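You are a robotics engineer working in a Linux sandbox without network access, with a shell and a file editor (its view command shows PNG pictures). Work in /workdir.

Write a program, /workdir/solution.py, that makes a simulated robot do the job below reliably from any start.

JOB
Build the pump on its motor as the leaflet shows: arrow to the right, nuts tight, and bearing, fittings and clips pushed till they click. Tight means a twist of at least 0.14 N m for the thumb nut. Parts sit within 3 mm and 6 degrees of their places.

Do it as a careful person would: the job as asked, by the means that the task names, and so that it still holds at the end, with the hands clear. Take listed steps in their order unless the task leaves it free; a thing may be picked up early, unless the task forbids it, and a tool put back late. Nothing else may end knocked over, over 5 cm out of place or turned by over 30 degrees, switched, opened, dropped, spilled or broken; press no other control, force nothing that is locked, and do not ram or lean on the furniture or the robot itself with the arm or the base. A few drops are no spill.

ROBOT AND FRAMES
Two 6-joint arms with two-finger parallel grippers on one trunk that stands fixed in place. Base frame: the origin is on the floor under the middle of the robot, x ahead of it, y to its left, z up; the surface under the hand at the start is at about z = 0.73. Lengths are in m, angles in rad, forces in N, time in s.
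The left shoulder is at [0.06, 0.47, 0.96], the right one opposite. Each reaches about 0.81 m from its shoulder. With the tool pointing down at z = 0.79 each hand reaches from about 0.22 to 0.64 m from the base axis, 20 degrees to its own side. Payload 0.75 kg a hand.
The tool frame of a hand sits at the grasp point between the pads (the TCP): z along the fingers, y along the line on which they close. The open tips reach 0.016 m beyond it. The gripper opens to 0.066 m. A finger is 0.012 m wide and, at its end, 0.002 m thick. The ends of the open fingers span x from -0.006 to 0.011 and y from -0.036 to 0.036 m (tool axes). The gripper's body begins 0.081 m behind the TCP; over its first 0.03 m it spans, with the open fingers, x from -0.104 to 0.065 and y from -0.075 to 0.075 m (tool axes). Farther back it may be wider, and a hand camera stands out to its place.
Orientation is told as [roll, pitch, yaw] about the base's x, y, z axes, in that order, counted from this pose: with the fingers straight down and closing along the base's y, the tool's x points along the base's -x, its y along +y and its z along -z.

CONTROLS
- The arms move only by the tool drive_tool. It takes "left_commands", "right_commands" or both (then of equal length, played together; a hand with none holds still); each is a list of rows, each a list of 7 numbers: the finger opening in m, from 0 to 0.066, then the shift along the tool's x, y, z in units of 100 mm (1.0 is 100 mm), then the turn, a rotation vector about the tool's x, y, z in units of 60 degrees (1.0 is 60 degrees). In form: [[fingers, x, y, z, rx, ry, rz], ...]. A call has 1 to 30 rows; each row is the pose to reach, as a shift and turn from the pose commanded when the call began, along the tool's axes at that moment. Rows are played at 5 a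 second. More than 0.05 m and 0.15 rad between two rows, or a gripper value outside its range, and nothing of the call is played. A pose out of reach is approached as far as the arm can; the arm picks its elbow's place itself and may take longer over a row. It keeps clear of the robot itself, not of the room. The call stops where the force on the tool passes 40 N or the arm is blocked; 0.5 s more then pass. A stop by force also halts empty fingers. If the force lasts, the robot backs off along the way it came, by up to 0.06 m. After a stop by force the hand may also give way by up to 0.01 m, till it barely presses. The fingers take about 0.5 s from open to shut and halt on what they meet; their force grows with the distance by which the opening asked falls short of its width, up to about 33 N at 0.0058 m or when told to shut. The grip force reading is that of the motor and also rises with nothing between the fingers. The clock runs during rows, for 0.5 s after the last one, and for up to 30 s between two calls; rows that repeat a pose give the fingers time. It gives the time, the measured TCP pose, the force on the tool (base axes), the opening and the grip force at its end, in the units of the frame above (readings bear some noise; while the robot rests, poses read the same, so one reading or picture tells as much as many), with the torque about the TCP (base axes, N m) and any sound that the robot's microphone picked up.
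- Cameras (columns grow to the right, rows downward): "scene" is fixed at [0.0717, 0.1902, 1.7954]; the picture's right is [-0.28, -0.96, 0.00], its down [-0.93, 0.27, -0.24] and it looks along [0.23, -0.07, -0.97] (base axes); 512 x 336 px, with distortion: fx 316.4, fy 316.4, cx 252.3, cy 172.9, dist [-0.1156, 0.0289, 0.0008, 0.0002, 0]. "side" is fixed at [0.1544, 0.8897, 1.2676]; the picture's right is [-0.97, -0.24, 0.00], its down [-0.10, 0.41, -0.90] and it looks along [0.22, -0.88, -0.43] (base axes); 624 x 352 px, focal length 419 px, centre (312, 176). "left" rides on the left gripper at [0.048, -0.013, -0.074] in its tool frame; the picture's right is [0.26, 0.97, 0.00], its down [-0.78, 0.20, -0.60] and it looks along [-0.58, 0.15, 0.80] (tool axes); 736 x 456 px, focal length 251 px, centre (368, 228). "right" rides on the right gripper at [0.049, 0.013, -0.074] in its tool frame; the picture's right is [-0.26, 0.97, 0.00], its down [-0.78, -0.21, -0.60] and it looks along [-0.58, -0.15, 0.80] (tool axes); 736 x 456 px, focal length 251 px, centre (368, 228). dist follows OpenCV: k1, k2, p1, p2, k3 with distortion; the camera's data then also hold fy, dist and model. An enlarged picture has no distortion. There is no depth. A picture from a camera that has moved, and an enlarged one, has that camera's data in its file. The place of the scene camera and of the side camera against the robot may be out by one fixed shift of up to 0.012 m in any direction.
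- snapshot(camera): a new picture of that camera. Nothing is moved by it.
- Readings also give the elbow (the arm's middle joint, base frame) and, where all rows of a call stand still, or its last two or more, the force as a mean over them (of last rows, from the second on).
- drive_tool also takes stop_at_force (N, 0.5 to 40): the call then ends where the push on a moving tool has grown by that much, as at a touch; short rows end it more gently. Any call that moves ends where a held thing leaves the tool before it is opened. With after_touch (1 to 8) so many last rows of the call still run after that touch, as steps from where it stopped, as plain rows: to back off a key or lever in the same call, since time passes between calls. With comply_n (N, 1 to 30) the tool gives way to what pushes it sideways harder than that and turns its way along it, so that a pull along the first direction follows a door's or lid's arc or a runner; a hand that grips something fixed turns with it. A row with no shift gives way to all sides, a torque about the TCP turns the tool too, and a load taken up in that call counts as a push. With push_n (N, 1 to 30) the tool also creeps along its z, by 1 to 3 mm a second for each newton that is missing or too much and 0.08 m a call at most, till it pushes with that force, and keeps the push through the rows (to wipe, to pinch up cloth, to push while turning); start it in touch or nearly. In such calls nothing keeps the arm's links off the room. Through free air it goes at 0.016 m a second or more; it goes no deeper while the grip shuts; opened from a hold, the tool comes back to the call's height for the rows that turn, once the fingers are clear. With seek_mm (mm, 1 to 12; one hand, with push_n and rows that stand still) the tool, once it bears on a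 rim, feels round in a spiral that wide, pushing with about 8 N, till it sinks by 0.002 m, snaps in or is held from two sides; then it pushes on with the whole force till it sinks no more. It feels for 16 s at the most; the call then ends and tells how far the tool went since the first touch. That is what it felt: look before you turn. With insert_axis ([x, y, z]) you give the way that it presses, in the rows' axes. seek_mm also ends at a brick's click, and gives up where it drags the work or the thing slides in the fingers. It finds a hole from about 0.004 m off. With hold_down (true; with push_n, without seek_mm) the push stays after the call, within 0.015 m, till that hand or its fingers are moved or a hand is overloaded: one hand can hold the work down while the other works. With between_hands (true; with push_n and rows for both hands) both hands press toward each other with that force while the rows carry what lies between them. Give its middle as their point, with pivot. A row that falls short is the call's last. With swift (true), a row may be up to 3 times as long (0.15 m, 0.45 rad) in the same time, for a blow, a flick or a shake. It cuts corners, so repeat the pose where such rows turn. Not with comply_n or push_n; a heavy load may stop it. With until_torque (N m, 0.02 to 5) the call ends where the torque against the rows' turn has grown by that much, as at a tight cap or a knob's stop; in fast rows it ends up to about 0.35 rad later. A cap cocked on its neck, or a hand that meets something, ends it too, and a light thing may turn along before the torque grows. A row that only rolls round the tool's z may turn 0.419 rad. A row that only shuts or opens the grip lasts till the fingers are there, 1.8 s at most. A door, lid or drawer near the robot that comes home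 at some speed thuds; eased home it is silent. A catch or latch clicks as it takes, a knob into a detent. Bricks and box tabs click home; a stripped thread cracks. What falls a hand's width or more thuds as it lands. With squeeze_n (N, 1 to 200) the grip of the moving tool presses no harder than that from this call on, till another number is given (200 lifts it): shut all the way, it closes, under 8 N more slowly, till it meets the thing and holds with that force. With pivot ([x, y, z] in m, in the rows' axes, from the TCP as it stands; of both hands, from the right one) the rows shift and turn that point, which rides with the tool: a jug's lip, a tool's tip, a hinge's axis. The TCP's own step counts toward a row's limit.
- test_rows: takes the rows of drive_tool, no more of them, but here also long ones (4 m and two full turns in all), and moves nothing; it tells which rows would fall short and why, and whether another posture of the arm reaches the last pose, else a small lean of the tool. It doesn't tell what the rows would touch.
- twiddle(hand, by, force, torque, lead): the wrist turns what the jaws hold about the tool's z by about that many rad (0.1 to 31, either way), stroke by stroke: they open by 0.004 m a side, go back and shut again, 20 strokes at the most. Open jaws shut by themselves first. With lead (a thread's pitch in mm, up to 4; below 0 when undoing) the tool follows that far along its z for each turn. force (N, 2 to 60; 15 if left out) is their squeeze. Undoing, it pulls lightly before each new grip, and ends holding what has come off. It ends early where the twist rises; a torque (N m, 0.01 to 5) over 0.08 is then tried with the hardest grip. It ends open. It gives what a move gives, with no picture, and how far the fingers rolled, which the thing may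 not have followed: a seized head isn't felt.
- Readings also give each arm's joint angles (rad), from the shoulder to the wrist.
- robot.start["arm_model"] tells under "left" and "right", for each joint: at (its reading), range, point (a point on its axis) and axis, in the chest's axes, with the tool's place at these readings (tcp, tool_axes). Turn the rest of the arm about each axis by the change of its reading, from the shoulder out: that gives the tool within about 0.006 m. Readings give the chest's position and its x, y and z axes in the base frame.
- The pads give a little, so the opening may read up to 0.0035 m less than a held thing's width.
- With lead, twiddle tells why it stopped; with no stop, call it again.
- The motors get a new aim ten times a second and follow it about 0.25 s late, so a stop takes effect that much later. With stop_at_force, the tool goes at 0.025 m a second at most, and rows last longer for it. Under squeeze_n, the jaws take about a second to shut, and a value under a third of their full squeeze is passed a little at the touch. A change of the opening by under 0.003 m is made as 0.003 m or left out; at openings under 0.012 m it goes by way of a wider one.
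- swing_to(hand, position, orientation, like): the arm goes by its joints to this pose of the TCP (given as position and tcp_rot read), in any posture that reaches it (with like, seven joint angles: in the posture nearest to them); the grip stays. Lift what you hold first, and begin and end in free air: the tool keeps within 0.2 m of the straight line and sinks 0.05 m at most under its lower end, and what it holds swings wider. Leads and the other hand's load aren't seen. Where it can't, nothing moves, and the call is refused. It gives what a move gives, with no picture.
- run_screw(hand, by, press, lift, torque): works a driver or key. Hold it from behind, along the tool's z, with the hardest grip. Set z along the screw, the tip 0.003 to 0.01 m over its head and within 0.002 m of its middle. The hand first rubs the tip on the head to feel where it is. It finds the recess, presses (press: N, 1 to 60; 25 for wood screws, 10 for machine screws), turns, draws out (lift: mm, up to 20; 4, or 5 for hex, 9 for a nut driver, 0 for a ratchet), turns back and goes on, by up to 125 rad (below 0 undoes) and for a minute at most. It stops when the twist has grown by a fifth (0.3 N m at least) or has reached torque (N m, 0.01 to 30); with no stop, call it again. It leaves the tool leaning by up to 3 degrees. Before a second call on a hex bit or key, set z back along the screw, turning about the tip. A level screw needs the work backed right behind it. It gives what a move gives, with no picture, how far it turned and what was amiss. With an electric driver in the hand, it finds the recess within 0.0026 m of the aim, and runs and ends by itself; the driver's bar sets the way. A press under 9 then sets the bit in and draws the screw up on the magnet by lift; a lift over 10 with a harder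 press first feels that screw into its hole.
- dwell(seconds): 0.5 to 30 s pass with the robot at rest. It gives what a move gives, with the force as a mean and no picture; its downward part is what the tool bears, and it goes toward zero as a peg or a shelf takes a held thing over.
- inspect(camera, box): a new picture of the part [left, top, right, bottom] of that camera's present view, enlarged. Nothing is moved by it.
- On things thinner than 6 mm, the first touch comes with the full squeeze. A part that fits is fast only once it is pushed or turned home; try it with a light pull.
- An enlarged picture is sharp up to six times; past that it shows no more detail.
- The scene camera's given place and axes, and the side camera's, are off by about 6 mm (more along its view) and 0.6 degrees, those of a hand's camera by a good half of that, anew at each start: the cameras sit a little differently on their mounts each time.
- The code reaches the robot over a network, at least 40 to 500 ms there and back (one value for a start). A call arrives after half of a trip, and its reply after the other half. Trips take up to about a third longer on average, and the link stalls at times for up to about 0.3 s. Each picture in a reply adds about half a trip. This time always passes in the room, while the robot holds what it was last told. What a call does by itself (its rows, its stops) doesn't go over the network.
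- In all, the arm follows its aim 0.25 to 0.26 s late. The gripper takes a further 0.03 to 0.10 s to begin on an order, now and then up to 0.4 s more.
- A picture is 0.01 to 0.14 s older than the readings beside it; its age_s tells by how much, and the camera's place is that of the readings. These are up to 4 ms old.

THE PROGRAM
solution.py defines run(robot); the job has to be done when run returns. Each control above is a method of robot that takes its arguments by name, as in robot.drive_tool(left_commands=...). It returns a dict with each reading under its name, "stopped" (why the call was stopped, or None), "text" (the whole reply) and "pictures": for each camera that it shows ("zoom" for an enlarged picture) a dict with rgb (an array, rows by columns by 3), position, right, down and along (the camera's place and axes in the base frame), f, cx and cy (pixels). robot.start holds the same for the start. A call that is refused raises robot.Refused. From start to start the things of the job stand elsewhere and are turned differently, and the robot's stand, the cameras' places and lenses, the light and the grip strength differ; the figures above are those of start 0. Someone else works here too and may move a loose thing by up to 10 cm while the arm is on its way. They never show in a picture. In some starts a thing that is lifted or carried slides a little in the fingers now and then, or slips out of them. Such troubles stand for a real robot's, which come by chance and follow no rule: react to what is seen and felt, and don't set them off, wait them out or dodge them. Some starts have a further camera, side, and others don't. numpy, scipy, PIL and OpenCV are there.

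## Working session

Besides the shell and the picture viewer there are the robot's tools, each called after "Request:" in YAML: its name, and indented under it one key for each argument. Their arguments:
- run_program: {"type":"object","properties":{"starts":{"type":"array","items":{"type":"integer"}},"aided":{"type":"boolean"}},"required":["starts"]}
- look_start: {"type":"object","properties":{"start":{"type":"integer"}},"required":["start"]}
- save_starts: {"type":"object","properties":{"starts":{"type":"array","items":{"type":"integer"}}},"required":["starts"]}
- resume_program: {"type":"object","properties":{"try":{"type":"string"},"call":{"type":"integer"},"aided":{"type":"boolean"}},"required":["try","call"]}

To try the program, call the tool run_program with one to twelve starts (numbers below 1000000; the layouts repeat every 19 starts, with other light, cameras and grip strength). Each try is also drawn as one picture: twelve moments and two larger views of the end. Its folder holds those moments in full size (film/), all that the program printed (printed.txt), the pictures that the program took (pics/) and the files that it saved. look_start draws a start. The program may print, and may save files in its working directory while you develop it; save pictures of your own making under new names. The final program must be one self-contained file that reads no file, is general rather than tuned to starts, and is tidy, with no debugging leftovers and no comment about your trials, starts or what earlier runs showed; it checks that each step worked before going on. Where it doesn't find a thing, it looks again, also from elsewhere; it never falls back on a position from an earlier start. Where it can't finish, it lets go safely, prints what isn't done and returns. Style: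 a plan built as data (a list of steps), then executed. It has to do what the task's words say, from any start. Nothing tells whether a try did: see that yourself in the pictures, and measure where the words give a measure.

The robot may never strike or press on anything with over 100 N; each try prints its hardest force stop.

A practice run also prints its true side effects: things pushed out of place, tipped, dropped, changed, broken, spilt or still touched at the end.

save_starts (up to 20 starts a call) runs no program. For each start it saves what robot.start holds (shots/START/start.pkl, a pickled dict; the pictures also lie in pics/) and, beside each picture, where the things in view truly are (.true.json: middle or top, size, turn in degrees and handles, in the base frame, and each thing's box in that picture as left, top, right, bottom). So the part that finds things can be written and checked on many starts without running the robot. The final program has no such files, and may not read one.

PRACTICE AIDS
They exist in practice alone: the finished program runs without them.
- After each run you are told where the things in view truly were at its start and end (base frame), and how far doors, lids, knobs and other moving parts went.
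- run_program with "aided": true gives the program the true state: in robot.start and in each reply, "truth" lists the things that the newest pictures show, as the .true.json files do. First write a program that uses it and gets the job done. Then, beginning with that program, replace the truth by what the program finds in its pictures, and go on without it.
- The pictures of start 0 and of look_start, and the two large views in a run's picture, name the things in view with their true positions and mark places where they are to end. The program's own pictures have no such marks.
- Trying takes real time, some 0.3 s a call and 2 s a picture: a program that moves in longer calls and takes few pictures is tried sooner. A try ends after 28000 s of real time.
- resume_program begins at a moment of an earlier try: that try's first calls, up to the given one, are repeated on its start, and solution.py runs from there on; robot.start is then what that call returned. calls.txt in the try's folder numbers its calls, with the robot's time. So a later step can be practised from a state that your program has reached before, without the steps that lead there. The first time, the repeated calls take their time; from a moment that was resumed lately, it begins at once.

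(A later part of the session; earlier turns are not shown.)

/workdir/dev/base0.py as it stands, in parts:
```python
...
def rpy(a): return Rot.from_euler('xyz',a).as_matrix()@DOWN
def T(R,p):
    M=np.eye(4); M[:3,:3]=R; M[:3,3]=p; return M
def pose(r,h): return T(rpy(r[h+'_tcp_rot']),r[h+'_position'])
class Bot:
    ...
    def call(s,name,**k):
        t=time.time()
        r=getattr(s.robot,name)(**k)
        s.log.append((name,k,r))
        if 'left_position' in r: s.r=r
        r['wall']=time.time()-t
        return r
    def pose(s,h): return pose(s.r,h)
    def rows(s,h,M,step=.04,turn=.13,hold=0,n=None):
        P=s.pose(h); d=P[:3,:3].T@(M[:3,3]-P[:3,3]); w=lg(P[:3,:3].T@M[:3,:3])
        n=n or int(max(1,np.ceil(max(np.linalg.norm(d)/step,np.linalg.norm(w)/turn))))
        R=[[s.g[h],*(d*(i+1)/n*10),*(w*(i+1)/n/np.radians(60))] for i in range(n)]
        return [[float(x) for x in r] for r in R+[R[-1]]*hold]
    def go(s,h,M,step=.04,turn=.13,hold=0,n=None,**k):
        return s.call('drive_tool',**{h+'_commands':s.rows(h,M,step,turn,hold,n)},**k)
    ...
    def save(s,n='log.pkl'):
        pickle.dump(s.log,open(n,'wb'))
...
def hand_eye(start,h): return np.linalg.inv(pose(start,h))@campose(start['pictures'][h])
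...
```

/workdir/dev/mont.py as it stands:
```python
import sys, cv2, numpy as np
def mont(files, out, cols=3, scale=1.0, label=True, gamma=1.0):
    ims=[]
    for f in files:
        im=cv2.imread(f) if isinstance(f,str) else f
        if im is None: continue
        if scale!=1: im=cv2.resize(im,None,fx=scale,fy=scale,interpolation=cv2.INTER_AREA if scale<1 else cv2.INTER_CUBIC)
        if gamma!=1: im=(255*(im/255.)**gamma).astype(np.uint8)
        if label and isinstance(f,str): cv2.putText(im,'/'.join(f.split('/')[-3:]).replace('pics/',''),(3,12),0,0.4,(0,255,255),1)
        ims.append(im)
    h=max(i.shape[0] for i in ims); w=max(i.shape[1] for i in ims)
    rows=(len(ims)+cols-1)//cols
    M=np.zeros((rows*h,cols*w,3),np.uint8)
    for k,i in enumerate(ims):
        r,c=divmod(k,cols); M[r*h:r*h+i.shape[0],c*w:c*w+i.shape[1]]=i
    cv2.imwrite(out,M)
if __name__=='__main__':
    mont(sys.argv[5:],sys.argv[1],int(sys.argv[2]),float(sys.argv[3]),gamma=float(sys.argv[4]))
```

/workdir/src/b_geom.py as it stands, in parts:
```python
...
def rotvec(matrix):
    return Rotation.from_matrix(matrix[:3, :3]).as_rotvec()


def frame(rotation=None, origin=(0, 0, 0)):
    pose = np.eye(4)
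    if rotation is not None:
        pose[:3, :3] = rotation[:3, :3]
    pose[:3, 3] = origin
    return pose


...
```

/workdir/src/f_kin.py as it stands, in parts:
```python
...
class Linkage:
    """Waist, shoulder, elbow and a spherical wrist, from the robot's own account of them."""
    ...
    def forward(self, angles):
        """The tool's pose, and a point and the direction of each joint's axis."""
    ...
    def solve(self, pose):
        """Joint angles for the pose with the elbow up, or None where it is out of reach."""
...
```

```bash
cd /workdir/dev; cat > t7.py <<'E'
from env import *
import base0 as B
K6=np.array([1000]*3+[57.3]*3)
np.set_printoptions(precision=2)
for s,h in((0,'left'),(3,'right')):
    st,Mp,data=pickle.load(open(f'cal{s}.pkl','rb'))
    E=B.hand_eye(st,h); D=[d for d in data if d['h']==h][22:]
    t0=D[0]['cam_in_m']@inv(E); r0=D[0]['read']; c=np.zeros(3)
    print(s,h)
    for d in D[1:]:
        c+=np.array(d['k'][h+'_commands'][0][1:4])*100
        t=inv(t0)@d['cam_in_m']@inv(E); r=inv(r0)@d['read']
        print(c,r[:3,3]*1000,(t[:3,3]-r[:3,3])*1000,rotvec(r)/DEG,(rotvec(t)-rotvec(r))/DEG,d['mean'] or d['force'])
E
python3 t7.py
```

```text
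0 left
[1. 0. 0.] [-0.3   0.09  0.35] [ 0.13 -0.08  0.08] [-0.16 -0.11 -0.11] [ 0.1  -0.    0.08] [0.36, -0.73, 0.99]
[2. 0. 0.] [ 1.53 -0.06  2.28] [ 0.36 -0.18  0.13] [-0.05  0.06 -0.1 ] [ 0.05 -0.01  0.1 ] [0.8, -0.64, 0.82]
[3. 0. 0.] [ 3.21 -0.29  3.73] [ 0.44 -0.28  0.09] [-0.05  0.29 -0.1 ] [ 0.06 -0.06  0.06] [0.91, -0.99, 0.85]
[4. 0. 0.] [ 5.45 -0.46  5.7 ] [ 0.16 -0.32  0.05] [-0.07  0.46 -0.15] [ 0.16 -0.07  0.14] [1.26, -1.52, 0.14]
[3. 0. 0.] [ 5.69 -0.44  5.71] [ 0.06 -0.3   0.11] [-0.07  0.46 -0.15] [ 0.15 -0.05  0.11] [0.08, 0.08, -0.53]
[2. 0. 0.] [ 5.77 -0.38  5.67] [ 0.   -0.37  0.06] [-0.07  0.46 -0.15] [ 0.14 -0.03  0.09] [-0.14, 0.55, -0.11]
[1. 0. 0.] [ 6.12 -0.62  5.52] [ 0.29 -0.27  0.02] [ 0.05  0.69 -0.15] [ 0.08 -0.05  0.1 ] [-1.28, 1.69, -0.51]
[0. 0. 0.] [ 4.68 -0.31  3.86] [ 0.09 -0.24  0.16] [ 0.02  0.57 -0.21] [ 0.08 -0.07  0.15] [-1.64, 2.01, -0.29]
[-1.  0.  0.] [3.07 0.01 2.7 ] [ 0.05 -0.25 -0.31] [-0.09  0.4  -0.21] [0.18 0.   0.13] [-1.94, 2.33, -0.55]
[-2.  0.  0.] [2.41 0.08 2.77] [ 0.05 -0.21  0.01] [-0.09  0.4  -0.21] [ 0.14 -0.05  0.13] [-2.24, 2.35, -0.12]
[-1.  0.  0.] [2.   0.1  2.73] [ 0.19 -0.19 -0.  ] [-0.09  0.4  -0.21] [ 0.13 -0.09  0.14] [-1.58, 2.21, -0.25]
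[0. 0. 0.] [1.71 0.16 2.75] [ 0.17 -0.17  0.01] [-0.09  0.29 -0.21] [0.13 0.   0.14] [-0.34, 0.17, 0.29]
[0. 1. 0.] [1.62 0.19 2.9 ] [ 0.16 -0.19  0.02] [-0.09  0.29 -0.21] [0.11 0.   0.11] [0.1, -0.19, 0.56]
[0. 2. 0.] [1.78 0.24 3.05] [ 0.15 -0.14 -0.04] [-0.09  0.29 -0.21] [0.12 0.01 0.1 ] [-0.16, 0.07, 0.09]
[0. 3. 0.] [1.76 0.47 3.06] [ 0.15 -0.32  0.06] [-0.09  0.29 -0.21] [0.09 0.03 0.02] [-0.33, 0.54, -0.08]
[0. 4. 0.] [2.02 1.21 3.06] [ 0.16 -0.13  0.02] [-0.04  0.29 -0.37] [ 0.1  -0.01  0.1 ] [-0.89, 0.61, 0.49]
[0. 3. 0.] [2.05 1.34 3.04] [ 0.11 -0.11  0.11] [-0.04  0.29 -0.37] [0.09 0.   0.06] [-0.53, 0.14, 0.1]
[0. 2. 0.] [2.04 1.43 3.16] [ 0.16 -0.11  0.1 ] [-0.04  0.29 -0.37] [0.1  0.03 0.07] [-0.53, -0.01, 0.23]
[0. 1. 0.] [2.16 1.48 3.22] [ 0.16 -0.09  0.16] [-0.04  0.4  -0.37] [ 0.12 -0.12  0.1 ] [-0.59, 0.77, -0.06]
[0. 0. 0.] [2.15 1.57 3.33] [ 0.09  0.03 -0.24] [ 0.    0.4  -0.26] [ 0.09 -0.03  0.06] [-0.23, 0.29, 0.32]
[ 0. -1.  0.] [2.27 1.62 3.39] [ 0.26 -0.19  0.12] [-0.16  0.35 -0.37] [ 0.1  -0.05  0.08] [0.37, 0.36, 0.02]
[ 0. -2.  0.] [2.33 1.39 3.47] [ 0.01 -0.12 -0.27] [-0.16  0.35 -0.37] [0.14 0.1  0.08] [0.37, -0.01, 0.54]
[ 0. -1.  0.] [2.38 1.26 3.66] [ 0.03 -0.07 -0.24] [-0.11  0.35 -0.26] [0.14 0.08 0.02] [0.41, 0.08, 0.27]
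[0. 0. 0.] [2.35 1.12 3.68] [ 0.13 -0.16  0.14] [-0.11  0.35 -0.26] [ 0.08  0.03 -0.01] [-0.03, 0.26, -0.07]
[0. 0. 1.] [2.44 1.03 3.75] [ 0.   -0.1   0.09] [-0.11  0.35 -0.26] [ 0.1   0.08 -0.01] [-0.22, 0.25, 0.0]
[0. 0. 2.] [1.98 1.07 3.94] [ 0.14 -0.1   0.15] [-0.11  0.29 -0.26] [ 0.08 -0.08  0.04] [0.24, -0.05, 0.32]
[0. 0. 3.] [1.53 0.98 4.25] [ 0.27 -0.06 -0.02] [-0.11  0.17 -0.26] [ 0.06 -0.03  0.03] [-0.11, 0.5, 0.43]
[0. 0. 4.] [1.82 0.89 4.78] [ 0.09 -0.03  0.04] [-0.11  0.17 -0.26] [ 0.06 -0.01  0.03] [-0.79, 1.16, -0.15]
[0. 0. 3.] [1.82 0.83 4.99] [0.05 0.01 0.04] [-0.11  0.17 -0.26] [0.09 0.01 0.05] [-0.31, 0.51, 0.48]
[0. 0. 2.] [1.86 0.83 5.08] [ 0.13 -0.16  0.09] [-0.11  0.17 -0.26] [0.06 0.   0.05] [-0.42, 0.27, 0.19]
[0. 0. 1.] [1.99 0.75 5.25] [ 0.12 -0.08 -0.05] [-0.11  0.29 -0.26] [ 0.12 -0.07  0.09] [-1.02, 1.09, -0.23]
[0. 0. 0.] [2.47 0.48 5.04] [ 0.31 -0.13  0.07] [ 0.    0.46 -0.26] [0.01 0.03 0.03] [-0.51, 0.34, 0.01]
[ 0.  0. -1.] [2.47 0.48 5.04] [ 0.53 -0.2  -0.01] [ 0.    0.46 -0.26] [0.01 0.01 0.04] [0.23, -0.33, -0.19]
[ 0.  0. -2.] [3.01 0.36 4.91] [ 0.54 -0.18  0.18] [-0.02  0.69 -0.31] [ 0.06 -0.09  0.08] [0.19, 0.05, -0.48]
[ 0.  0. -1.] [3.06 0.27 4.89] [ 0.45 -0.14  0.15] [-0.02  0.69 -0.31] [ 0.06 -0.07  0.07] [1.09, -1.31, -0.01]
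[0. 0. 0.] [2.93 0.3  4.94] [ 0.42 -0.13 -0.  ] [ 0.    0.57 -0.26] [ 0.04 -0.01  0.02] [0.22, -0.56, 0.11]
3 right
[1. 0. 0.] [1.13 0.2  1.16] [-0.02 -0.43  0.02] [0. 0. 0.] [ 0.03 -0.05  0.02] [0.97, 1.27, 0.75]
[2. 0. 0.] [2.17 0.21 1.81] [-0.29 -0.71  0.06] [0. 0. 0.] [ 0.01 -0.01 -0.  ] [1.19, 2.0, 0.01]
[3. 0. 0.] [4.17 0.31 3.7 ] [-0.02 -1.18 -0.07] [0.06 0.23 0.  ] [-0.02 -0.12  0.02] [1.23, 2.04, -0.06]
[4. 0. 0.] [5.16 0.6  4.37] [-0.15 -1.48  0.22] [-0.01  0.11  0.11] [-0.01 -0.06 -0.  ] [1.5, 2.14, -0.26]
[3. 0. 0.] [5.25 0.63 4.23] [-0.15 -1.39  0.18] [-0.13  0.11  0.11] [ 0.06 -0.07  0.03] [0.54, 1.45, -0.05]
[2. 0. 0.] [5.38 0.61 3.96] [-0.12 -1.37  0.24] [-0.13  0.23  0.11] [ 0.08 -0.15  0.05] [0.22, 0.25, -0.44]
[1. 0. 0.] [5.51 0.58 3.69] [-0.23 -1.37  0.17] [-0.13  0.23  0.11] [ 0.06 -0.08  0.04] [-0.5, -0.84, -0.72]
[0. 0. 0.] [4.06 0.77 2.34] [-0.34 -1.22 -0.08] [-0.13  0.23  0.11] [ 0.03 -0.11 -0.01] [-0.67, -1.0, -0.82]
[-1.  0.  0.] [2.07 0.61 1.21] [-0.17 -0.71 -0.22] [-0.13 -0.    0.11] [ 0.04 -0.11  0.  ] [-1.07, -1.28, -0.27]
[-2.  0.  0.] [ 0.87  0.54 -0.03] [-0.3  -0.44  0.13] [-0.13 -0.17  0.11] [ 0.02 -0.05 -0.02] [-1.23, -1.59, -0.53]
[-1.  0.  0.] [ 0.54  0.48 -0.11] [-0.22 -0.43  0.16] [-0.13 -0.17  0.11] [-0.   -0.08 -0.02] [-0.21, -0.28, -0.23]
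[0. 0. 0.] [ 0.34  0.51 -0.03] [-0.24 -0.48  0.04] [-0.13 -0.29  0.1 ] [-0.01 -0.02 -0.02] [0.42, 0.8, 0.25]
[0. 1. 0.] [0.5  0.54 0.01] [-0.23 -0.51  0.13] [-0.13 -0.29  0.1 ] [-0.01 -0.01 -0.01] [0.44, 0.35, 0.43]
[0. 2. 0.] [0.62 0.53 0.29] [-0.28 -0.52  0.07] [-0.13 -0.29  0.1 ] [-0.01 -0.04 -0.02] [1.14, 1.24, 0.55]
[0. 3. 0.] [0.73 0.48 0.35] [-0.21 -0.43  0.19] [-0.01 -0.29  0.1 ] [-0.08 -0.06 -0.04] [1.17, 0.95, 0.48]
[0. 4. 0.] [1.14 1.4  0.73] [-0.2  -0.38 -0.05] [-0.01 -0.29  0.1 ] [-0.06 -0.07 -0.  ] [1.07, 0.6, 0.33]
[0. 3. 0.] [1.24 1.57 0.69] [-0.32 -0.43 -0.03] [-0.01 -0.29  0.1 ] [-0.07 -0.03 -0.01] [-0.04, 0.22, -0.46]
[0. 2. 0.] [1.29 1.65 0.67] [-0.3  -0.45 -0.07] [-0.01 -0.29  0.1 ] [-0.07 -0.04 -0.02] [-0.09, 0.34, -0.1]
[0. 1. 0.] [1.29 1.65 0.67] [-0.28 -0.45 -0.12] [-0.01 -0.29  0.1 ] [-0.06 -0.03 -0.02] [0.41, 0.46, -0.05]
[0. 0. 0.] [1.34 1.74 0.65] [-0.28 -0.43 -0.15] [-0.13 -0.29  0.1 ] [ 0.03 -0.01 -0.  ] [0.05, 0.8, 0.0]
[ 0. -1.  0.] [1.49 1.63 0.59] [-0.34 -0.47 -0.13] [-0.13 -0.29  0.1 ] [ 0.02 -0.02 -0.01] [0.25, 0.63, 0.06]
[ 0. -2.  0.] [1.22 0.49 0.58] [-0.26 -0.69 -0.25] [-0.17 -0.29 -0.  ] [ 0.01 -0.02 -0.01] [-0.25, 0.58, -0.39]
[ 0. -1.  0.] [1.13 0.4  0.51] [-0.1  -0.73 -0.11] [-0.17 -0.29 -0.  ] [ 0.01 -0.05  0.  ] [0.37, 0.59, 0.26]
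[0. 0. 0.] [1.21 0.35 0.48] [-0.17 -0.68 -0.15] [-0.17 -0.29 -0.  ] [ 0.02 -0.04  0.  ] [-0.32, -0.89, -0.19]
[0. 0. 1.] [0.8  0.34 0.43] [-0.16 -0.66 -0.11] [-0.17 -0.34 -0.  ] [ 0.02 -0.07 -0.  ] [-0.43, -0.3, 0.16]
[0. 0. 2.] [0.39 0.28 0.17] [-0.2  -0.59  0.22] [-0.06 -0.46 -0.  ] [-0.11 -0.05 -0.01] [-0.19, -0.49, 0.55]
[0. 0. 3.] [0.06 0.28 0.3 ] [-0.25 -0.55  0.05] [-0.06 -0.57 -0.  ] [-0.1  -0.02 -0.01] [-0.72, -0.58, 0.62]
[0. 0. 4.] [-0.27 -0.04  0.65] [-0.27 -0.26  0.04] [-0.06 -0.63 -0.  ] [-0.1  -0.08  0.02] [-0.56, -0.26, 0.69]
[0. 0. 3.] [-0.11  0.04  0.91] [-0.15 -0.35 -0.13] [-0.06 -0.57 -0.  ] [-0.11 -0.1  -0.  ] [-0.52, -0.39, -0.08]
[0. 0. 2.] [-0.11  0.04  0.91] [-0.08 -0.32 -0.01] [-0.06 -0.57 -0.  ] [-0.1 -0.1 -0. ] [-0.33, -0.66, 0.02]
[0. 0. 1.] [0.9  0.31 1.04] [-0.33 -0.62 -0.06] [-0.17 -0.29 -0.  ] [ 0.02 -0.11 -0.  ] [-0.55, -0.57, -0.06]
[0. 0. 0.] [0.98 0.26 1.01] [-0.34 -0.52 -0.12] [-0.17 -0.29 -0.  ] [ 0.03 -0.07 -0.01] [-0.1, -0.11, -0.3]
[ 0.  0. -1.] [1.02 0.34 0.99] [-0.39 -0.64 -0.12] [-0.17 -0.29 -0.  ] [ 0.02 -0.05 -0.01] [0.13, 0.23, -0.04]
[ 0.  0. -2.] [1.72 0.22 0.7 ] [-0.13 -0.63  0.13] [-0.17 -0.    0.  ] [ 0.01 -0.1  -0.01] [0.14, 0.02, -0.32]
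[ 0.  0. -1.] [1.64 0.22 0.52] [-0.27 -0.53  0.02] [-0.17 -0.06 -0.  ] [ 0.04 -0.03  0.  ] [0.26, 0.02, 0.0]
[0. 0. 0.] [1.48 0.19 0.48] [-0.26 -0.57  0.16] [-0.17 -0.06 -0.  ] [ 0.01 -0.13 -0.02] [0.07, 0.14, 0.21]
```

```bash
cd /workdir; cat > solution.py <<'E'
import sys,os
sys.path.insert(0,'/workdir/dev')
import base0 as B
from env import *
np.set_printoptions(precision=1)
def run(robot):
    b=B.Bot(robot); st=robot.start; out=open('out.txt','w')
    def P(*a): print(*a,file=out,flush=True)
    b.go('left',B.T(B.rpy([0,0,0]),[0.32,0.35,1.0])); b.go('right',B.T(B.rpy([0,0,0]),[0.32,-0.35,1.0]))
    h='left'; L=Linkage(st['arm_model'][h],st['chest position'])
    for pos,pitch in(((.43,.08,.95),-.3),((.35,.3,.80),0)):
        b.go(h,frame(rot(Z*-.8)@rot(Y*pitch)@FINGERS_DOWN,pos)); b.call('dwell',seconds=2)
        q0=L.solve(b.pose(h)); cur=np.zeros(6)
        def send(ds):
            nonlocal cur
            A=L.forward(q0+cur)[0]; rows=[]
            for d in ds:
                D=inv(A)@L.forward(q0+d)[0]; rows.append([.066,*map(float,D[:3,3]*10),*map(float,rotvec(D)/(60*DEG))])
            cur=np.array(ds[-1]); b.call('drive_tool',left_commands=rows); return (L.solve(b.pose(h))-q0)*1000
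        for j in range(6):
            s=(.002,.002,.003,.006,.006,.006)[j]
            seq=list(range(1,9))+list(range(7,-9,-1))+list(range(-7,1))
            res=np.array([send([np.eye(6)[j]*s*k]) for k in seq])
            P('joint',j,'step',s*1000); P(' '.join(f'{k*s*1000:.0f}:{r:.1f}' for k,r in zip(seq,res[:,j]))); P('  others',np.ptp(res,axis=0))
        amp=np.array([.012,.012,.018,.036,.036,.036]); rng=np.random.default_rng(0)
        for rep in(1,2):
            for t in range(4):
                send([rng.choice([-1,1],6)*amp*2]*2); a=send([np.zeros(6)]*2)
                ds=[amp*(-1)**k*(1-k/12) for k in range(13) for _ in range(rep)]
                P('dither',rep,a,send(ds))
    b.save()
E
```

```text
(no output)
```

Request:
run_program:
  starts: [3]

```text
start 3: the program crashed; ended at 238 s after 199 calls; force stops 0; side effects: none; picture: runs/007_start3/film.png
truly, at the start (base frame, m): bearing housing middle [0.276, 0.059, 0.741], turned -29.0 degrees; pump diaphragm middle [0.246, 0.406, 0.735], turned 89.0 degrees; valve plate middle [0.252, 0.193, 0.736], turned 110.0 degrees; valve cartridge middle [0.328, 0.303, 0.736], turned -1.0 degrees; valve cartridge middle [0.575, 0.226, 0.739], turned 130.0 degrees; valve cartridge middle [0.454, 0.161, 0.739], turned -148.0 degrees; valve cartridge middle [0.579, 0.324, 0.739], turned 105.0 degrees; pump cover middle [0.401, -0.389, 0.745], turned 2.0 degrees; drive bearing middle [0.365, 0.119, 0.737], turned -46.0 degrees; thumb nut middle [0.274, -0.086, 0.737], turned 96.0 degrees; thumb nut middle [0.281, -0.135, 0.737], turned -159.0 degrees; thumb nut middle [0.439, -0.119, 0.737], turned 174.0 degrees; thumb nut middle [0.491, -0.264, 0.737], turned -3.0 degrees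; port fitting middle [0.315, 0.363, 0.742], turned 71.0 degrees; port clip middle [0.499, -0.183, 0.737], turned -5.0 degrees; port fitting middle [0.37, -0.232, 0.742], turned 82.0 degrees
truly, at the end (base frame, m): bearing housing middle [0.276, 0.059, 0.741], turned -29.0 degrees; pump diaphragm middle [0.246, 0.406, 0.735], turned 89.0 degrees; valve plate middle [0.252, 0.193, 0.736], turned 110.0 degrees; valve cartridge middle [0.328, 0.303, 0.736], turned -1.0 degrees; valve cartridge middle [0.575, 0.226, 0.739], turned 130.0 degrees; valve cartridge middle [0.454, 0.161, 0.739], turned -148.0 degrees; valve cartridge middle [0.579, 0.324, 0.739], turned 105.0 degrees; pump cover middle [0.401, -0.389, 0.745], turned 2.0 degrees; drive bearing middle [0.365, 0.119, 0.737], turned -46.0 degrees; thumb nut middle [0.274, -0.086, 0.737], turned 96.0 degrees; thumb nut middle [0.281, -0.135, 0.737], turned -159.0 degrees; thumb nut middle [0.439, -0.119, 0.737], turned 174.0 degrees; thumb nut middle [0.491, -0.264, 0.737], turned -3.0 degrees; port fitting middle [0.315, 0.363, 0.742], turned 71.0 degrees; port clip middle [0.499, -0.183, 0.737], turned -5.0 degrees; port fitting middle [0.37, -0.232, 0.742], turned 82.0 degrees
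Traceback (most recent call last):
  File "solution.py", line 30, in run
    P('dither',rep,a,send(ds))
                     ~~~~^^^^
  File "solution.py", line 19, in send
    cur=np.array(ds[-1]); b.call('drive_tool',left_commands=rows); return (L.solve(b.pose(h))-q0)*1000
                          ~~~~~~^^^^^^^^^^^^^^^^^^^^^^^^^^^^^^^^^
  File "/workdir/dev/base0.py", line 17, in call
    r=getattr(s.robot,name)(**k)
Refused: row 2 steps farther than a row can; nothing moved
```

```bash
cd /workdir; cat $(ls -d runs/* | tail -1)/out.txt
```

```text
joint 0 step 2.0
2:0.3 4:0.5 6:2.0 8:1.8 10:4.3 12:6.2 14:9.5 16:9.4 14:9.7 12:9.8 10:9.0 8:9.0 6:9.0 4:8.8 2:7.0 0:3.9 -2:2.3 -4:-1.5 -6:-2.5 -8:-1.9 -10:-7.0 -12:-7.3 -14:-7.4 -16:-9.0 -14:-9.3 -12:-9.5 -10:-9.5 -8:-9.5 -6:-8.9 -4:-6.0 -2:-6.0 0:-2.9
  others [19.3 10.6 25.2  7.7 17.5  9.6]
joint 1 step 2.0
2:12.7 4:12.8 6:12.5 8:16.6 10:17.3 12:18.0 14:19.4 16:21.5 14:24.0 12:23.8 10:25.4 8:24.6 6:25.0 4:25.5 2:23.5 0:23.6 -2:24.1 -4:22.8 -6:23.7 -8:22.8 -10:22.6 -12:15.8 -14:15.1 -16:14.5 -14:13.2 -12:12.7 -10:12.3 -8:12.4 -6:11.1 -4:11.5 -2:11.4 0:12.1
  others [ 1.7 14.4  8.9  7.9 17.9  6. ]
joint 2 step 3.0
3:-23.0 6:-19.6 9:-19.8 12:-11.3 15:-11.3 18:-8.3 21:-1.3 24:-1.5 21:-1.5 18:-3.3 15:-5.0 12:-5.7 9:-15.3 6:-15.9 3:-21.3 0:-22.3 -3:-25.1 -6:-27.4 -9:-31.9 -12:-33.4 -15:-32.8 -18:-38.6 -21:-45.7 -24:-45.5 -21:-45.8 -18:-44.9 -15:-45.1 -12:-43.4 -9:-40.5 -6:-39.5 -3:-35.0 0:-35.2
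  others [ 1.5  3.6 44.4  6.6 19.2  4.7]
joint 3 step 6.0
6:2.3 12:7.6 18:15.7 24:20.0 30:25.0 36:29.6 42:38.7 48:45.0 42:42.9 36:37.2 30:35.9 24:26.5 18:17.0 12:17.0 6:7.8 0:-0.9 -6:-0.5 -12:-9.7 -18:-17.1 -24:-17.1 -30:-26.0 -36:-37.1 -42:-37.1 -48:-44.5 -42:-42.3 -36:-39.9 -30:-33.2 -24:-28.2 -18:-21.3 -12:-15.6 -6:-10.2 0:-5.8
  others [ 1.2  2.4  6.9 89.5 10.8  4.4]
joint 4 step 6.0
6:20.0 12:24.6 18:24.0 24:32.1 30:38.3 36:45.2 42:52.2 48:59.8 42:49.5 36:52.1 30:43.9 24:35.4 18:32.5 12:30.6 6:20.4 0:13.4 -6:4.2 -12:7.1 -18:-2.9 -24:-9.8 -30:-17.0 -36:-22.3 -42:-22.3 -48:-26.6 -42:-26.3 -36:-28.3 -30:-19.8 -24:-5.8 -18:-5.1 -12:-4.5 -6:10.0 0:12.3
  others [ 1.8  1.9  3.3  7.5 88.1  4.5]
joint 5 step 6.0
6:-6.9 12:-4.0 18:6.9 24:6.9 30:15.8 36:15.9 42:25.3 48:27.9 42:30.5 36:30.6 30:27.9 24:28.1 18:18.6 12:18.7 6:6.6 0:-1.1 -6:-8.0 -12:-12.5 -18:-16.9 -24:-23.9 -30:-33.6 -36:-39.9 -42:-44.0 -48:-52.7 -42:-52.7 -36:-45.6 -30:-41.8 -24:-39.0 -18:-38.9 -12:-28.5 -6:-27.8 0:-15.3
  others [ 1.7  2.3  7.   7.2 19.6 83.3]
```

```bash
cd /workdir; python3 - <<'E'
s=open('solution.py').read()
s=s.replace("for j in range(6):","for j in (0,1):").replace("amp=np.array([.012,.012,.018,.036,.036,.036])","amp=np.array([.012,.014,-.016,.016,.016,.016])")
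s=s.replace("P('  others',np.ptp(res,axis=0))","P(res.T)").replace("np.set_printoptions(precision=1)","np.set_printoptions(precision=1,linewidth=250)")
open('solution.py','w').write(s)
E
```

```text
(no output)
```

Request:
run_program:
  starts: [3]

```text
start 3: the program ran to its end; ended at 287 s after 182 calls; force stops 0; side effects: none; picture: runs/008_start3/film.png
truly, at the start (base frame, m): bearing housing middle [0.276, 0.059, 0.741], turned -29.0 degrees; pump diaphragm middle [0.246, 0.406, 0.735], turned 89.0 degrees; valve plate middle [0.252, 0.193, 0.736], turned 110.0 degrees; valve cartridge middle [0.328, 0.303, 0.736], turned -1.0 degrees; valve cartridge middle [0.575, 0.226, 0.739], turned 130.0 degrees; valve cartridge middle [0.454, 0.161, 0.739], turned -148.0 degrees; valve cartridge middle [0.579, 0.324, 0.739], turned 105.0 degrees; pump cover middle [0.401, -0.389, 0.745], turned 2.0 degrees; drive bearing middle [0.365, 0.119, 0.737], turned -46.0 degrees; thumb nut middle [0.274, -0.086, 0.737], turned 96.0 degrees; thumb nut middle [0.281, -0.135, 0.737], turned -159.0 degrees; thumb nut middle [0.439, -0.119, 0.737], turned 174.0 degrees; thumb nut middle [0.491, -0.264, 0.737], turned -3.0 degrees; port fitting middle [0.315, 0.363, 0.742], turned 71.0 degrees; port clip middle [0.499, -0.183, 0.737], turned -5.0 degrees; port fitting middle [0.37, -0.232, 0.742], turned 82.0 degrees
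truly, at the end (base frame, m): bearing housing middle [0.276, 0.059, 0.741], turned -29.0 degrees; pump diaphragm middle [0.246, 0.406, 0.735], turned 89.0 degrees; valve plate middle [0.252, 0.193, 0.736], turned 110.0 degrees; valve cartridge middle [0.328, 0.303, 0.736], turned -1.0 degrees; valve cartridge middle [0.575, 0.226, 0.739], turned 130.0 degrees; valve cartridge middle [0.454, 0.161, 0.739], turned -148.0 degrees; valve cartridge middle [0.579, 0.324, 0.739], turned 105.0 degrees; pump cover middle [0.401, -0.389, 0.745], turned 2.0 degrees; drive bearing middle [0.365, 0.119, 0.737], turned -46.0 degrees; thumb nut middle [0.274, -0.086, 0.737], turned 96.0 degrees; thumb nut middle [0.281, -0.135, 0.737], turned -159.0 degrees; thumb nut middle [0.439, -0.119, 0.737], turned 174.0 degrees; thumb nut middle [0.491, -0.264, 0.737], turned -3.0 degrees; port fitting middle [0.315, 0.363, 0.742], turned 71.0 degrees; port clip middle [0.499, -0.183, 0.737], turned -5.0 degrees; port fitting middle [0.37, -0.232, 0.742], turned 82.0 degrees
```

```bash
cd /workdir; cat $(ls -d runs/* | tail -1)/out.txt
```

```text
joint 0 step 2.0
2:0.3 4:0.5 6:2.0 8:1.8 10:4.3 12:6.1 14:9.1 16:9.7 14:9.8 12:10.0 10:9.2 8:9.2 6:9.0 4:8.4 2:7.1 0:4.5 -2:1.1 -4:-0.7 -6:-1.9 -8:-1.3 -10:-6.7 -12:-7.2 -14:-7.5 -16:-9.9 -14:-10.2 -12:-10.3 -10:-10.1 -8:-10.3 -6:-10.5 -4:-6.3 -2:-6.1 0:-3.1
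[[  0.3   0.5   2.    1.8   4.3   6.1   9.1   9.7   9.8  10.    9.2   9.2   9.    8.4   7.1   4.5   1.1  -0.7  -1.9  -1.3  -6.7  -7.2  -7.5  -9.9 -10.2 -10.3 -10.1 -10.3 -10.5  -6.3  -6.1  -3.1]
 [  1.9   2.8   2.8   6.1   6.6   8.3   8.6   9.7   9.9   9.5   9.5  10.   10.3  10.2  10.4   9.6  11.   10.2  10.9  11.2  13.1  13.3  12.5  11.8  11.9  12.2  12.3  12.1  12.2  11.9  12.   13.4]
 [ -5.5  -8.  -10.1 -15.8 -18.  -22.5 -22.7 -24.8 -25.5 -25.5 -25.5 -26.3 -26.7 -26.6 -26.9 -25.4 -27.6 -25.4 -27.7 -27.9 -30.9 -31.3 -29.8 -28.1 -27.8 -28.  -27.8 -27.2 -27.  -26.9 -26.7 -29.1]
 [  0.6   0.6   0.8   2.    2.2   2.3   0.8   1.3   1.2   1.2   3.5   3.5   3.6   1.5   2.    1.8   1.6   1.9   2.3  -0.9  -0.4  -0.9  -0.8  -0.4  -0.3  -0.2  -1.   -0.9  -0.2  -3.9  -3.6  -3.9]
 [  3.6   7.2   9.3  13.7  15.4  18.1  17.1  19.   19.5  19.9  19.9  20.2  20.3  20.3  20.4  18.8  19.6  17.2  18.7  18.6  19.7  19.9  17.3  16.2  15.9  15.8  15.5  15.1  14.7  15.   14.7  17.7]
 [ -1.9  -1.8  -2.4  -3.2  -3.8  -4.   -2.4  -3.9  -3.8  -3.6  -8.4  -8.4  -8.5  -8.2  -9.7  -9.2  -8.5  -9.4 -10.7  -6.7  -8.3  -6.7  -6.9  -8.5  -8.8  -9.   -6.5  -6.6  -9.1  -3.3  -4.2  -3.1]]
joint 1 step 2.0
2:13.5 4:12.0 6:13.0 8:13.2 10:19.6 12:19.5 14:20.3 16:22.4 14:23.5 12:25.3 10:23.6 8:24.7 6:24.2 4:23.7 2:23.6 0:24.6 -2:24.4 -4:24.5 -6:25.2 -8:21.2 -10:19.8 -12:17.4 -14:16.7 -16:14.5 -14:14.2 -12:13.8 -10:13.4 -8:14.0 -6:12.4 -4:12.2 -2:12.5 0:12.6
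[[ -2.4  -2.3  -2.3  -2.2  -2.1  -1.9  -1.7  -1.   -1.1  -0.6  -1.8  -1.6  -1.4  -2.   -1.6  -1.4  -0.9  -1.   -0.9  -0.7  -0.6  -0.7  -0.7  -0.4  -0.6  -0.4  -0.4  -0.6  -0.3  -0.3  -0.4  -0.4]
 [ 13.5  12.   13.   13.2  19.6  19.5  20.3  22.4  23.5  25.3  23.6  24.7  24.2  23.7  23.6  24.6  24.4  24.5  25.2  21.2  19.8  17.4  16.7  14.5  14.2  13.8  13.4  14.   12.4  12.2  12.5  12.6]
 [-29.1 -25.8 -26.8 -22.2 -22.9 -22.9 -24.1 -23.7 -22.  -27.3 -24.5 -26.6 -26.2 -25.9 -25.7 -28.  -27.8 -28.6 -30.9 -28.1 -27.6 -27.2 -26.9 -27.9 -27.7 -27.7 -27.9 -29.2 -23.6 -23.2 -23.3 -23.1]
 [ -3.5  -3.7  -3.7  -3.7  -3.5  -3.6  -3.7  -5.   -4.9  -6.1   2.6   2.6   1.4   3.4   1.6   1.6  -0.6  -0.6  -0.6  -2.7  -3.1  -3.   -3.   -3.1  -3.1  -3.1  -3.2  -2.8  -3.3  -3.   -2.9  -2.9]
 [ 17.7   7.8   6.9   4.   13.3  10.4  10.9  12.3  12.5  22.1  12.8  15.8  17.9  16.2  14.1  20.4  15.4  16.1  21.7  13.9  11.8  14.9  15.1  17.3  17.4  17.9  14.5  13.2   6.2   9.    8.8   8.5]
 [ -4.6  -4.3  -4.3  -4.1  -4.3  -3.9  -3.7  -2.4  -2.6  -1.6  -5.   -4.8  -4.   -7.5  -8.1  -8.   -7.3  -7.5  -7.4  -7.2  -5.9  -6.1  -6.1  -5.8  -5.9  -5.8  -5.7  -7.   -5.4  -6.5  -6.7  -6.7]]
dither 1 [  3.   26.6 -21.8  -3.5   2.2 -14.5] [  0.4  23.1 -23.4   1.   14.2  -5.9]
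dither 1 [-1.4  0.8 -5.7  1.3  9.9  2.7] [ -0.2   7.6 -16.6   2.8  12.9  -9.3]
dither 1 [  2.6  27.9 -24.9  -3.4   8.    2.3] [  0.3  22.3 -22.4   3.3  14.   -7.1]
dither 1 [  1.3  28.5  -9.8   1.   11.2 -12.7] [ -0.8  23.5 -23.5   2.5  16.9  -7.8]
dither 2 [ -1.6  32.4 -35.9  -2.6  17.5  -0.4] [  0.2  21.8 -25.9   3.1  14.  -10. ]
dither 2 [  0.8   4.  -13.8   4.2  13.7  -0.4] [  1.6  15.3 -28.1   1.8   7.7  -6.2]
dither 2 [ -3.3   6.8  -9.6  -4.4   2.8 -11.5] [  1.1  19.7 -24.6   0.6   9.8  -5.1]
dither 2 [ -9.7   6.6 -21.3   8.6  19.5  -8.8] [ -0.6  23.3 -29.1  -1.   19.8  -6. ]
joint 0 step 2.0
2:0.2 4:-1.0 6:-0.3 8:0.8 10:0.9 12:5.3 14:6.7 16:8.6 14:8.7 12:8.6 10:7.5 8:7.6 6:7.3 4:7.3 2:4.2 0:4.0 -2:-6.9 -4:-8.3 -6:-8.7 -8:-9.3 -10:-9.7 -12:-12.9 -14:-16.0 -16:-20.7 -14:-21.1 -12:-21.2 -10:-21.1 -8:-21.1 -6:-16.5 -4:-14.2 -2:-8.9 0:-8.6
[[  0.2  -1.   -0.3   0.8   0.9   5.3   6.7   8.6   8.7   8.6   7.5   7.6   7.3   7.3   4.2   4.   -6.9  -8.3  -8.7  -9.3  -9.7 -12.9 -16.  -20.7 -21.1 -21.2 -21.1 -21.1 -16.5 -14.2  -8.9  -8.6]
 [  0.2   0.2  -0.1   0.1   0.9   0.5   0.8  -0.7   0.1  -1.   -0.9  -1.   -1.1  -1.1  -1.   -1.1  -1.8  -0.8  -1.1  -1.1  -0.8  -0.2  -0.4  -0.7  -0.6  -0.4  -0.3  -0.8  -1.3  -1.4  -0.6  -0.3]
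 [  0.2   0.6   3.2  10.    9.   11.8  11.3  12.8  12.4  13.7  13.7  12.7  12.9  12.9  13.7  13.9  14.5  13.4  14.9  15.   14.9  13.8  13.7  13.7  13.5  13.2  12.6  13.4  13.2  13.4  13.1  12.4]
 [ -0.4   2.8   2.1  -2.8  -2.2  -3.7  -4.6  -0.7   1.5   4.1   4.1  -2.9  -2.8  -2.8  -2.8  -2.8   2.4   1.8  -2.7  -2.7  -2.7  -3.6  -1.5   1.5   1.5   1.5   1.5   2.4  -3.5  -5.1  -5.2  -6.1]
 [  0.6   0.7   0.5  -9.5  -7.2  -9.9  -7.7  -9.1  -7.1  -5.8  -5.7  -3.9  -4.   -4.   -4.9  -5.   -1.9  -3.9  -6.   -6.   -6.3  -3.9  -1.1  -0.2  -0.1   0.    0.6  -1.7  -2.1  -2.5  -3.   -0.8]
 [  0.5  -8.1  -9.   -9.1  -9.5  -7.   -4.9  -7.   -9.5 -13.7 -14.8  -7.3  -7.6  -7.6  -7.7  -8.  -13.8 -16.8 -11.7 -12.4 -10.7 -11.3  -9.9 -14.9 -15.3 -15.5 -15.4 -16.  -15.9 -12.4  -7.   -5. ]]
joint 1 step 2.0
2:-0.4 4:-0.4 6:-0.6 8:-0.7 10:-0.5 12:0.5 14:5.6 16:6.8 14:8.3 12:8.2 10:8.1 8:8.2 6:7.9 4:7.5 2:7.5 0:7.5 -2:7.0 -4:6.6 -6:5.4 -8:0.8 -10:0.8 -12:-5.1 -14:-4.8 -16:-4.6 -14:-5.8 -12:-6.5 -10:-6.1 -8:-6.0 -6:-6.8 -4:-6.9 -2:-6.9 0:-6.0
[[ -8.4  -8.3  -8.   -8.9  -8.9  -9.   -6.5  -6.3  -5.9  -6.5  -6.2  -6.3  -6.3  -6.3  -6.3  -6.7  -6.5  -5.7  -6.5  -5.9  -6.6  -6.9  -6.8  -5.7  -6.1  -6.   -5.7  -6.2  -5.8  -5.3  -5.3  -5.1]
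 [ -0.4  -0.4  -0.6  -0.7  -0.5   0.5   5.6   6.8   8.3   8.2   8.1   8.2   7.9   7.5   7.5   7.5   7.    6.6   5.4   0.8   0.8  -5.1  -4.8  -4.6  -5.8  -6.5  -6.1  -6.   -6.8  -6.9  -6.9  -6. ]
 [ 12.3  12.7  13.2  13.8  13.9  13.3  14.5  14.4  14.   14.1  14.8  14.7  14.6  14.3  14.3  13.9  14.2  15.9  14.9  14.2  13.7  14.7  14.2  13.4  14.5  14.6  14.   14.   16.4  17.   17.   15.5]
 [ -5.8  -5.8  -6.1  -3.4  -3.4  -3.   -5.8  -5.8  -6.6  -4.4  -5.7   1.8   1.8   0.5   0.5   1.2   1.2  -0.1   1.2  -0.7   1.    1.    1.   -2.5  -1.7  -0.8  -2.5  -1.2  -1.4   0.1   0.1  -1.7]
 [ -4.6  -5.   -8.5  -7.5  -7.8  -9.1  -5.6  -6.7  -5.8  -3.4  -1.   -7.   -6.7 -10.4 -10.4  -7.7  -7.5  -5.9  -6.6  -4.7  -0.8  -3.2  -3.   -2.   -3.8  -5.2  -8.4 -11.3 -16.2  -9.   -9.  -11.9]
 [ -6.   -5.9  -5.4  -8.4  -8.4  -8.8  -4.2  -4.   -3.   -5.2  -3.9  -5.8  -5.8  -6.9  -6.9  -9.8  -9.6  -7.8  -9.5  -7.5  -9.5  -9.7  -9.6  -5.8  -6.9  -7.4  -5.9  -7.4  -6.9  -6.5  -6.5  -6. ]]
dither 1 [ 3.8 12.9  3.8 -8.5 -6.8 -8.8] [-6.3  4.8 14.9 -4.4 -0.7 -8. ]
dither 1 [ -9.  -12.5  22.4  11.3  -1.7 -10.8] [-4.7 -3.4 15.9 -3.  -7.8 -9.5]
dither 1 [-4.3 14.   5.5  7.7 -2.6 -8.4] [ -5.7   9.7  12.    1.8  -8.9 -15.2]
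dither 1 [  1.3   4.4  32.4   3.4  -9.1 -15.5] [-3.3  4.2 18.  -3.5 -5.2 -7.7]
dither 2 [-13.4  11.9   5.6  -0.6   0.1 -11. ] [ -6.2   0.5  15.1  -1.9  -2.5 -11.8]
dither 2 [  5.8  -9.9  27.6  -3.1 -10.    5.1] [ -5.8   2.7  15.1  -2.6  -9.9 -10.9]
dither 2 [-6.4 -5.5 17.3 -3.7 -2.1 -6.6] [ -4.3  -1.   12.2  -1.5  -6.3 -10.3]
dither 2 [-9.4 -8.2 24.2  3.1 -7.2 -6. ] [-4.5  1.5 19.1  1.2 -6.9 -8.6]
```

```bash
cd /workdir; cat > solution.py <<'E'
import sys,os
sys.path.insert(0,'/workdir/dev')
import base0 as B
from env import *
np.set_printoptions(precision=1,linewidth=250)
def run(robot):
    b=B.Bot(robot); st=robot.start; out=open('out.txt','w')
    def P(*a): print(*a,file=out,flush=True)
    h='left'; L=Linkage(st['arm_model'][h],st['chest position'])
    b.go(h,frame(rot(Z*-.8)@rot(Y*-.3)@FINGERS_DOWN,(.40,.12,.95)))
    P0=b.pose(h); q0=L.solve(P0); j0=np.array(b.r['left_joint angles'])[JOINTS]
    def show(t):
        r=b.r; P(t,gap(b.pose(h),P0)*1000,(L.solve(b.pose(h))-q0)*1000,(np.array(r['left_joint angles'])[JOINTS]-j0)*1000,r['left_wrist_force'],r['left_torque'])
    for i in range(6): b.call('dwell',seconds=1); show('dwell')
    for i in range(6): b.call('drive_tool',left_commands=[[.066,0,0,0,0,0,0]]); show('zero')
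    for i in range(8): b.call('drive_tool',left_commands=[[.066,0,0,0.00001,0,0,0]]); show('tiny')
    for i in range(8): b.call('drive_tool',left_commands=[[.066,0,0,0.2,0,0,0]]*2+[[.066,0,0,0.0,0,0,0]]*2); show('back')
    for i in range(8): b.call('drive_tool',left_commands=[[.066,0,0,-0.2,0,0,0]]*2+[[.066,0,0,-0.2+.02*k,0,0,0] for k in range(11)]); show('slow')
    b.save()
E
```

```text
(no output)
```

Request:
run_program:
  starts: [3]

```text
start 3: the program ran to its end; ended at 73 s after 37 calls; force stops 0; side effects: none; picture: runs/009_start3/film.png
truly, at the start (base frame, m): bearing housing middle [0.276, 0.059, 0.741], turned -29.0 degrees; pump diaphragm middle [0.246, 0.406, 0.735], turned 89.0 degrees; valve plate middle [0.252, 0.193, 0.736], turned 110.0 degrees; valve cartridge middle [0.328, 0.303, 0.736], turned -1.0 degrees; valve cartridge middle [0.575, 0.226, 0.739], turned 130.0 degrees; valve cartridge middle [0.454, 0.161, 0.739], turned -148.0 degrees; valve cartridge middle [0.579, 0.324, 0.739], turned 105.0 degrees; pump cover middle [0.401, -0.389, 0.745], turned 2.0 degrees; drive bearing middle [0.365, 0.119, 0.737], turned -46.0 degrees; thumb nut middle [0.274, -0.086, 0.737], turned 96.0 degrees; thumb nut middle [0.281, -0.135, 0.737], turned -159.0 degrees; thumb nut middle [0.439, -0.119, 0.737], turned 174.0 degrees; thumb nut middle [0.491, -0.264, 0.737], turned -3.0 degrees; port fitting middle [0.315, 0.363, 0.742], turned 71.0 degrees; port clip middle [0.499, -0.183, 0.737], turned -5.0 degrees; port fitting middle [0.37, -0.232, 0.742], turned 82.0 degrees
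truly, at the end (base frame, m): bearing housing middle [0.276, 0.059, 0.741], turned -29.0 degrees; pump diaphragm middle [0.246, 0.406, 0.735], turned 89.0 degrees; valve plate middle [0.252, 0.193, 0.736], turned 110.0 degrees; valve cartridge middle [0.328, 0.303, 0.736], turned -1.0 degrees; valve cartridge middle [0.575, 0.226, 0.739], turned 130.0 degrees; valve cartridge middle [0.454, 0.161, 0.739], turned -148.0 degrees; valve cartridge middle [0.579, 0.324, 0.739], turned 105.0 degrees; pump cover middle [0.401, -0.389, 0.745], turned 2.0 degrees; drive bearing middle [0.365, 0.119, 0.737], turned -46.0 degrees; thumb nut middle [0.274, -0.086, 0.737], turned 96.0 degrees; thumb nut middle [0.281, -0.135, 0.737], turned -159.0 degrees; thumb nut middle [0.439, -0.119, 0.737], turned 174.0 degrees; thumb nut middle [0.491, -0.264, 0.737], turned -3.0 degrees; port fitting middle [0.315, 0.363, 0.742], turned 71.0 degrees; port clip middle [0.499, -0.183, 0.737], turned -5.0 degrees; port fitting middle [0.37, -0.232, 0.742], turned 82.0 degrees
```

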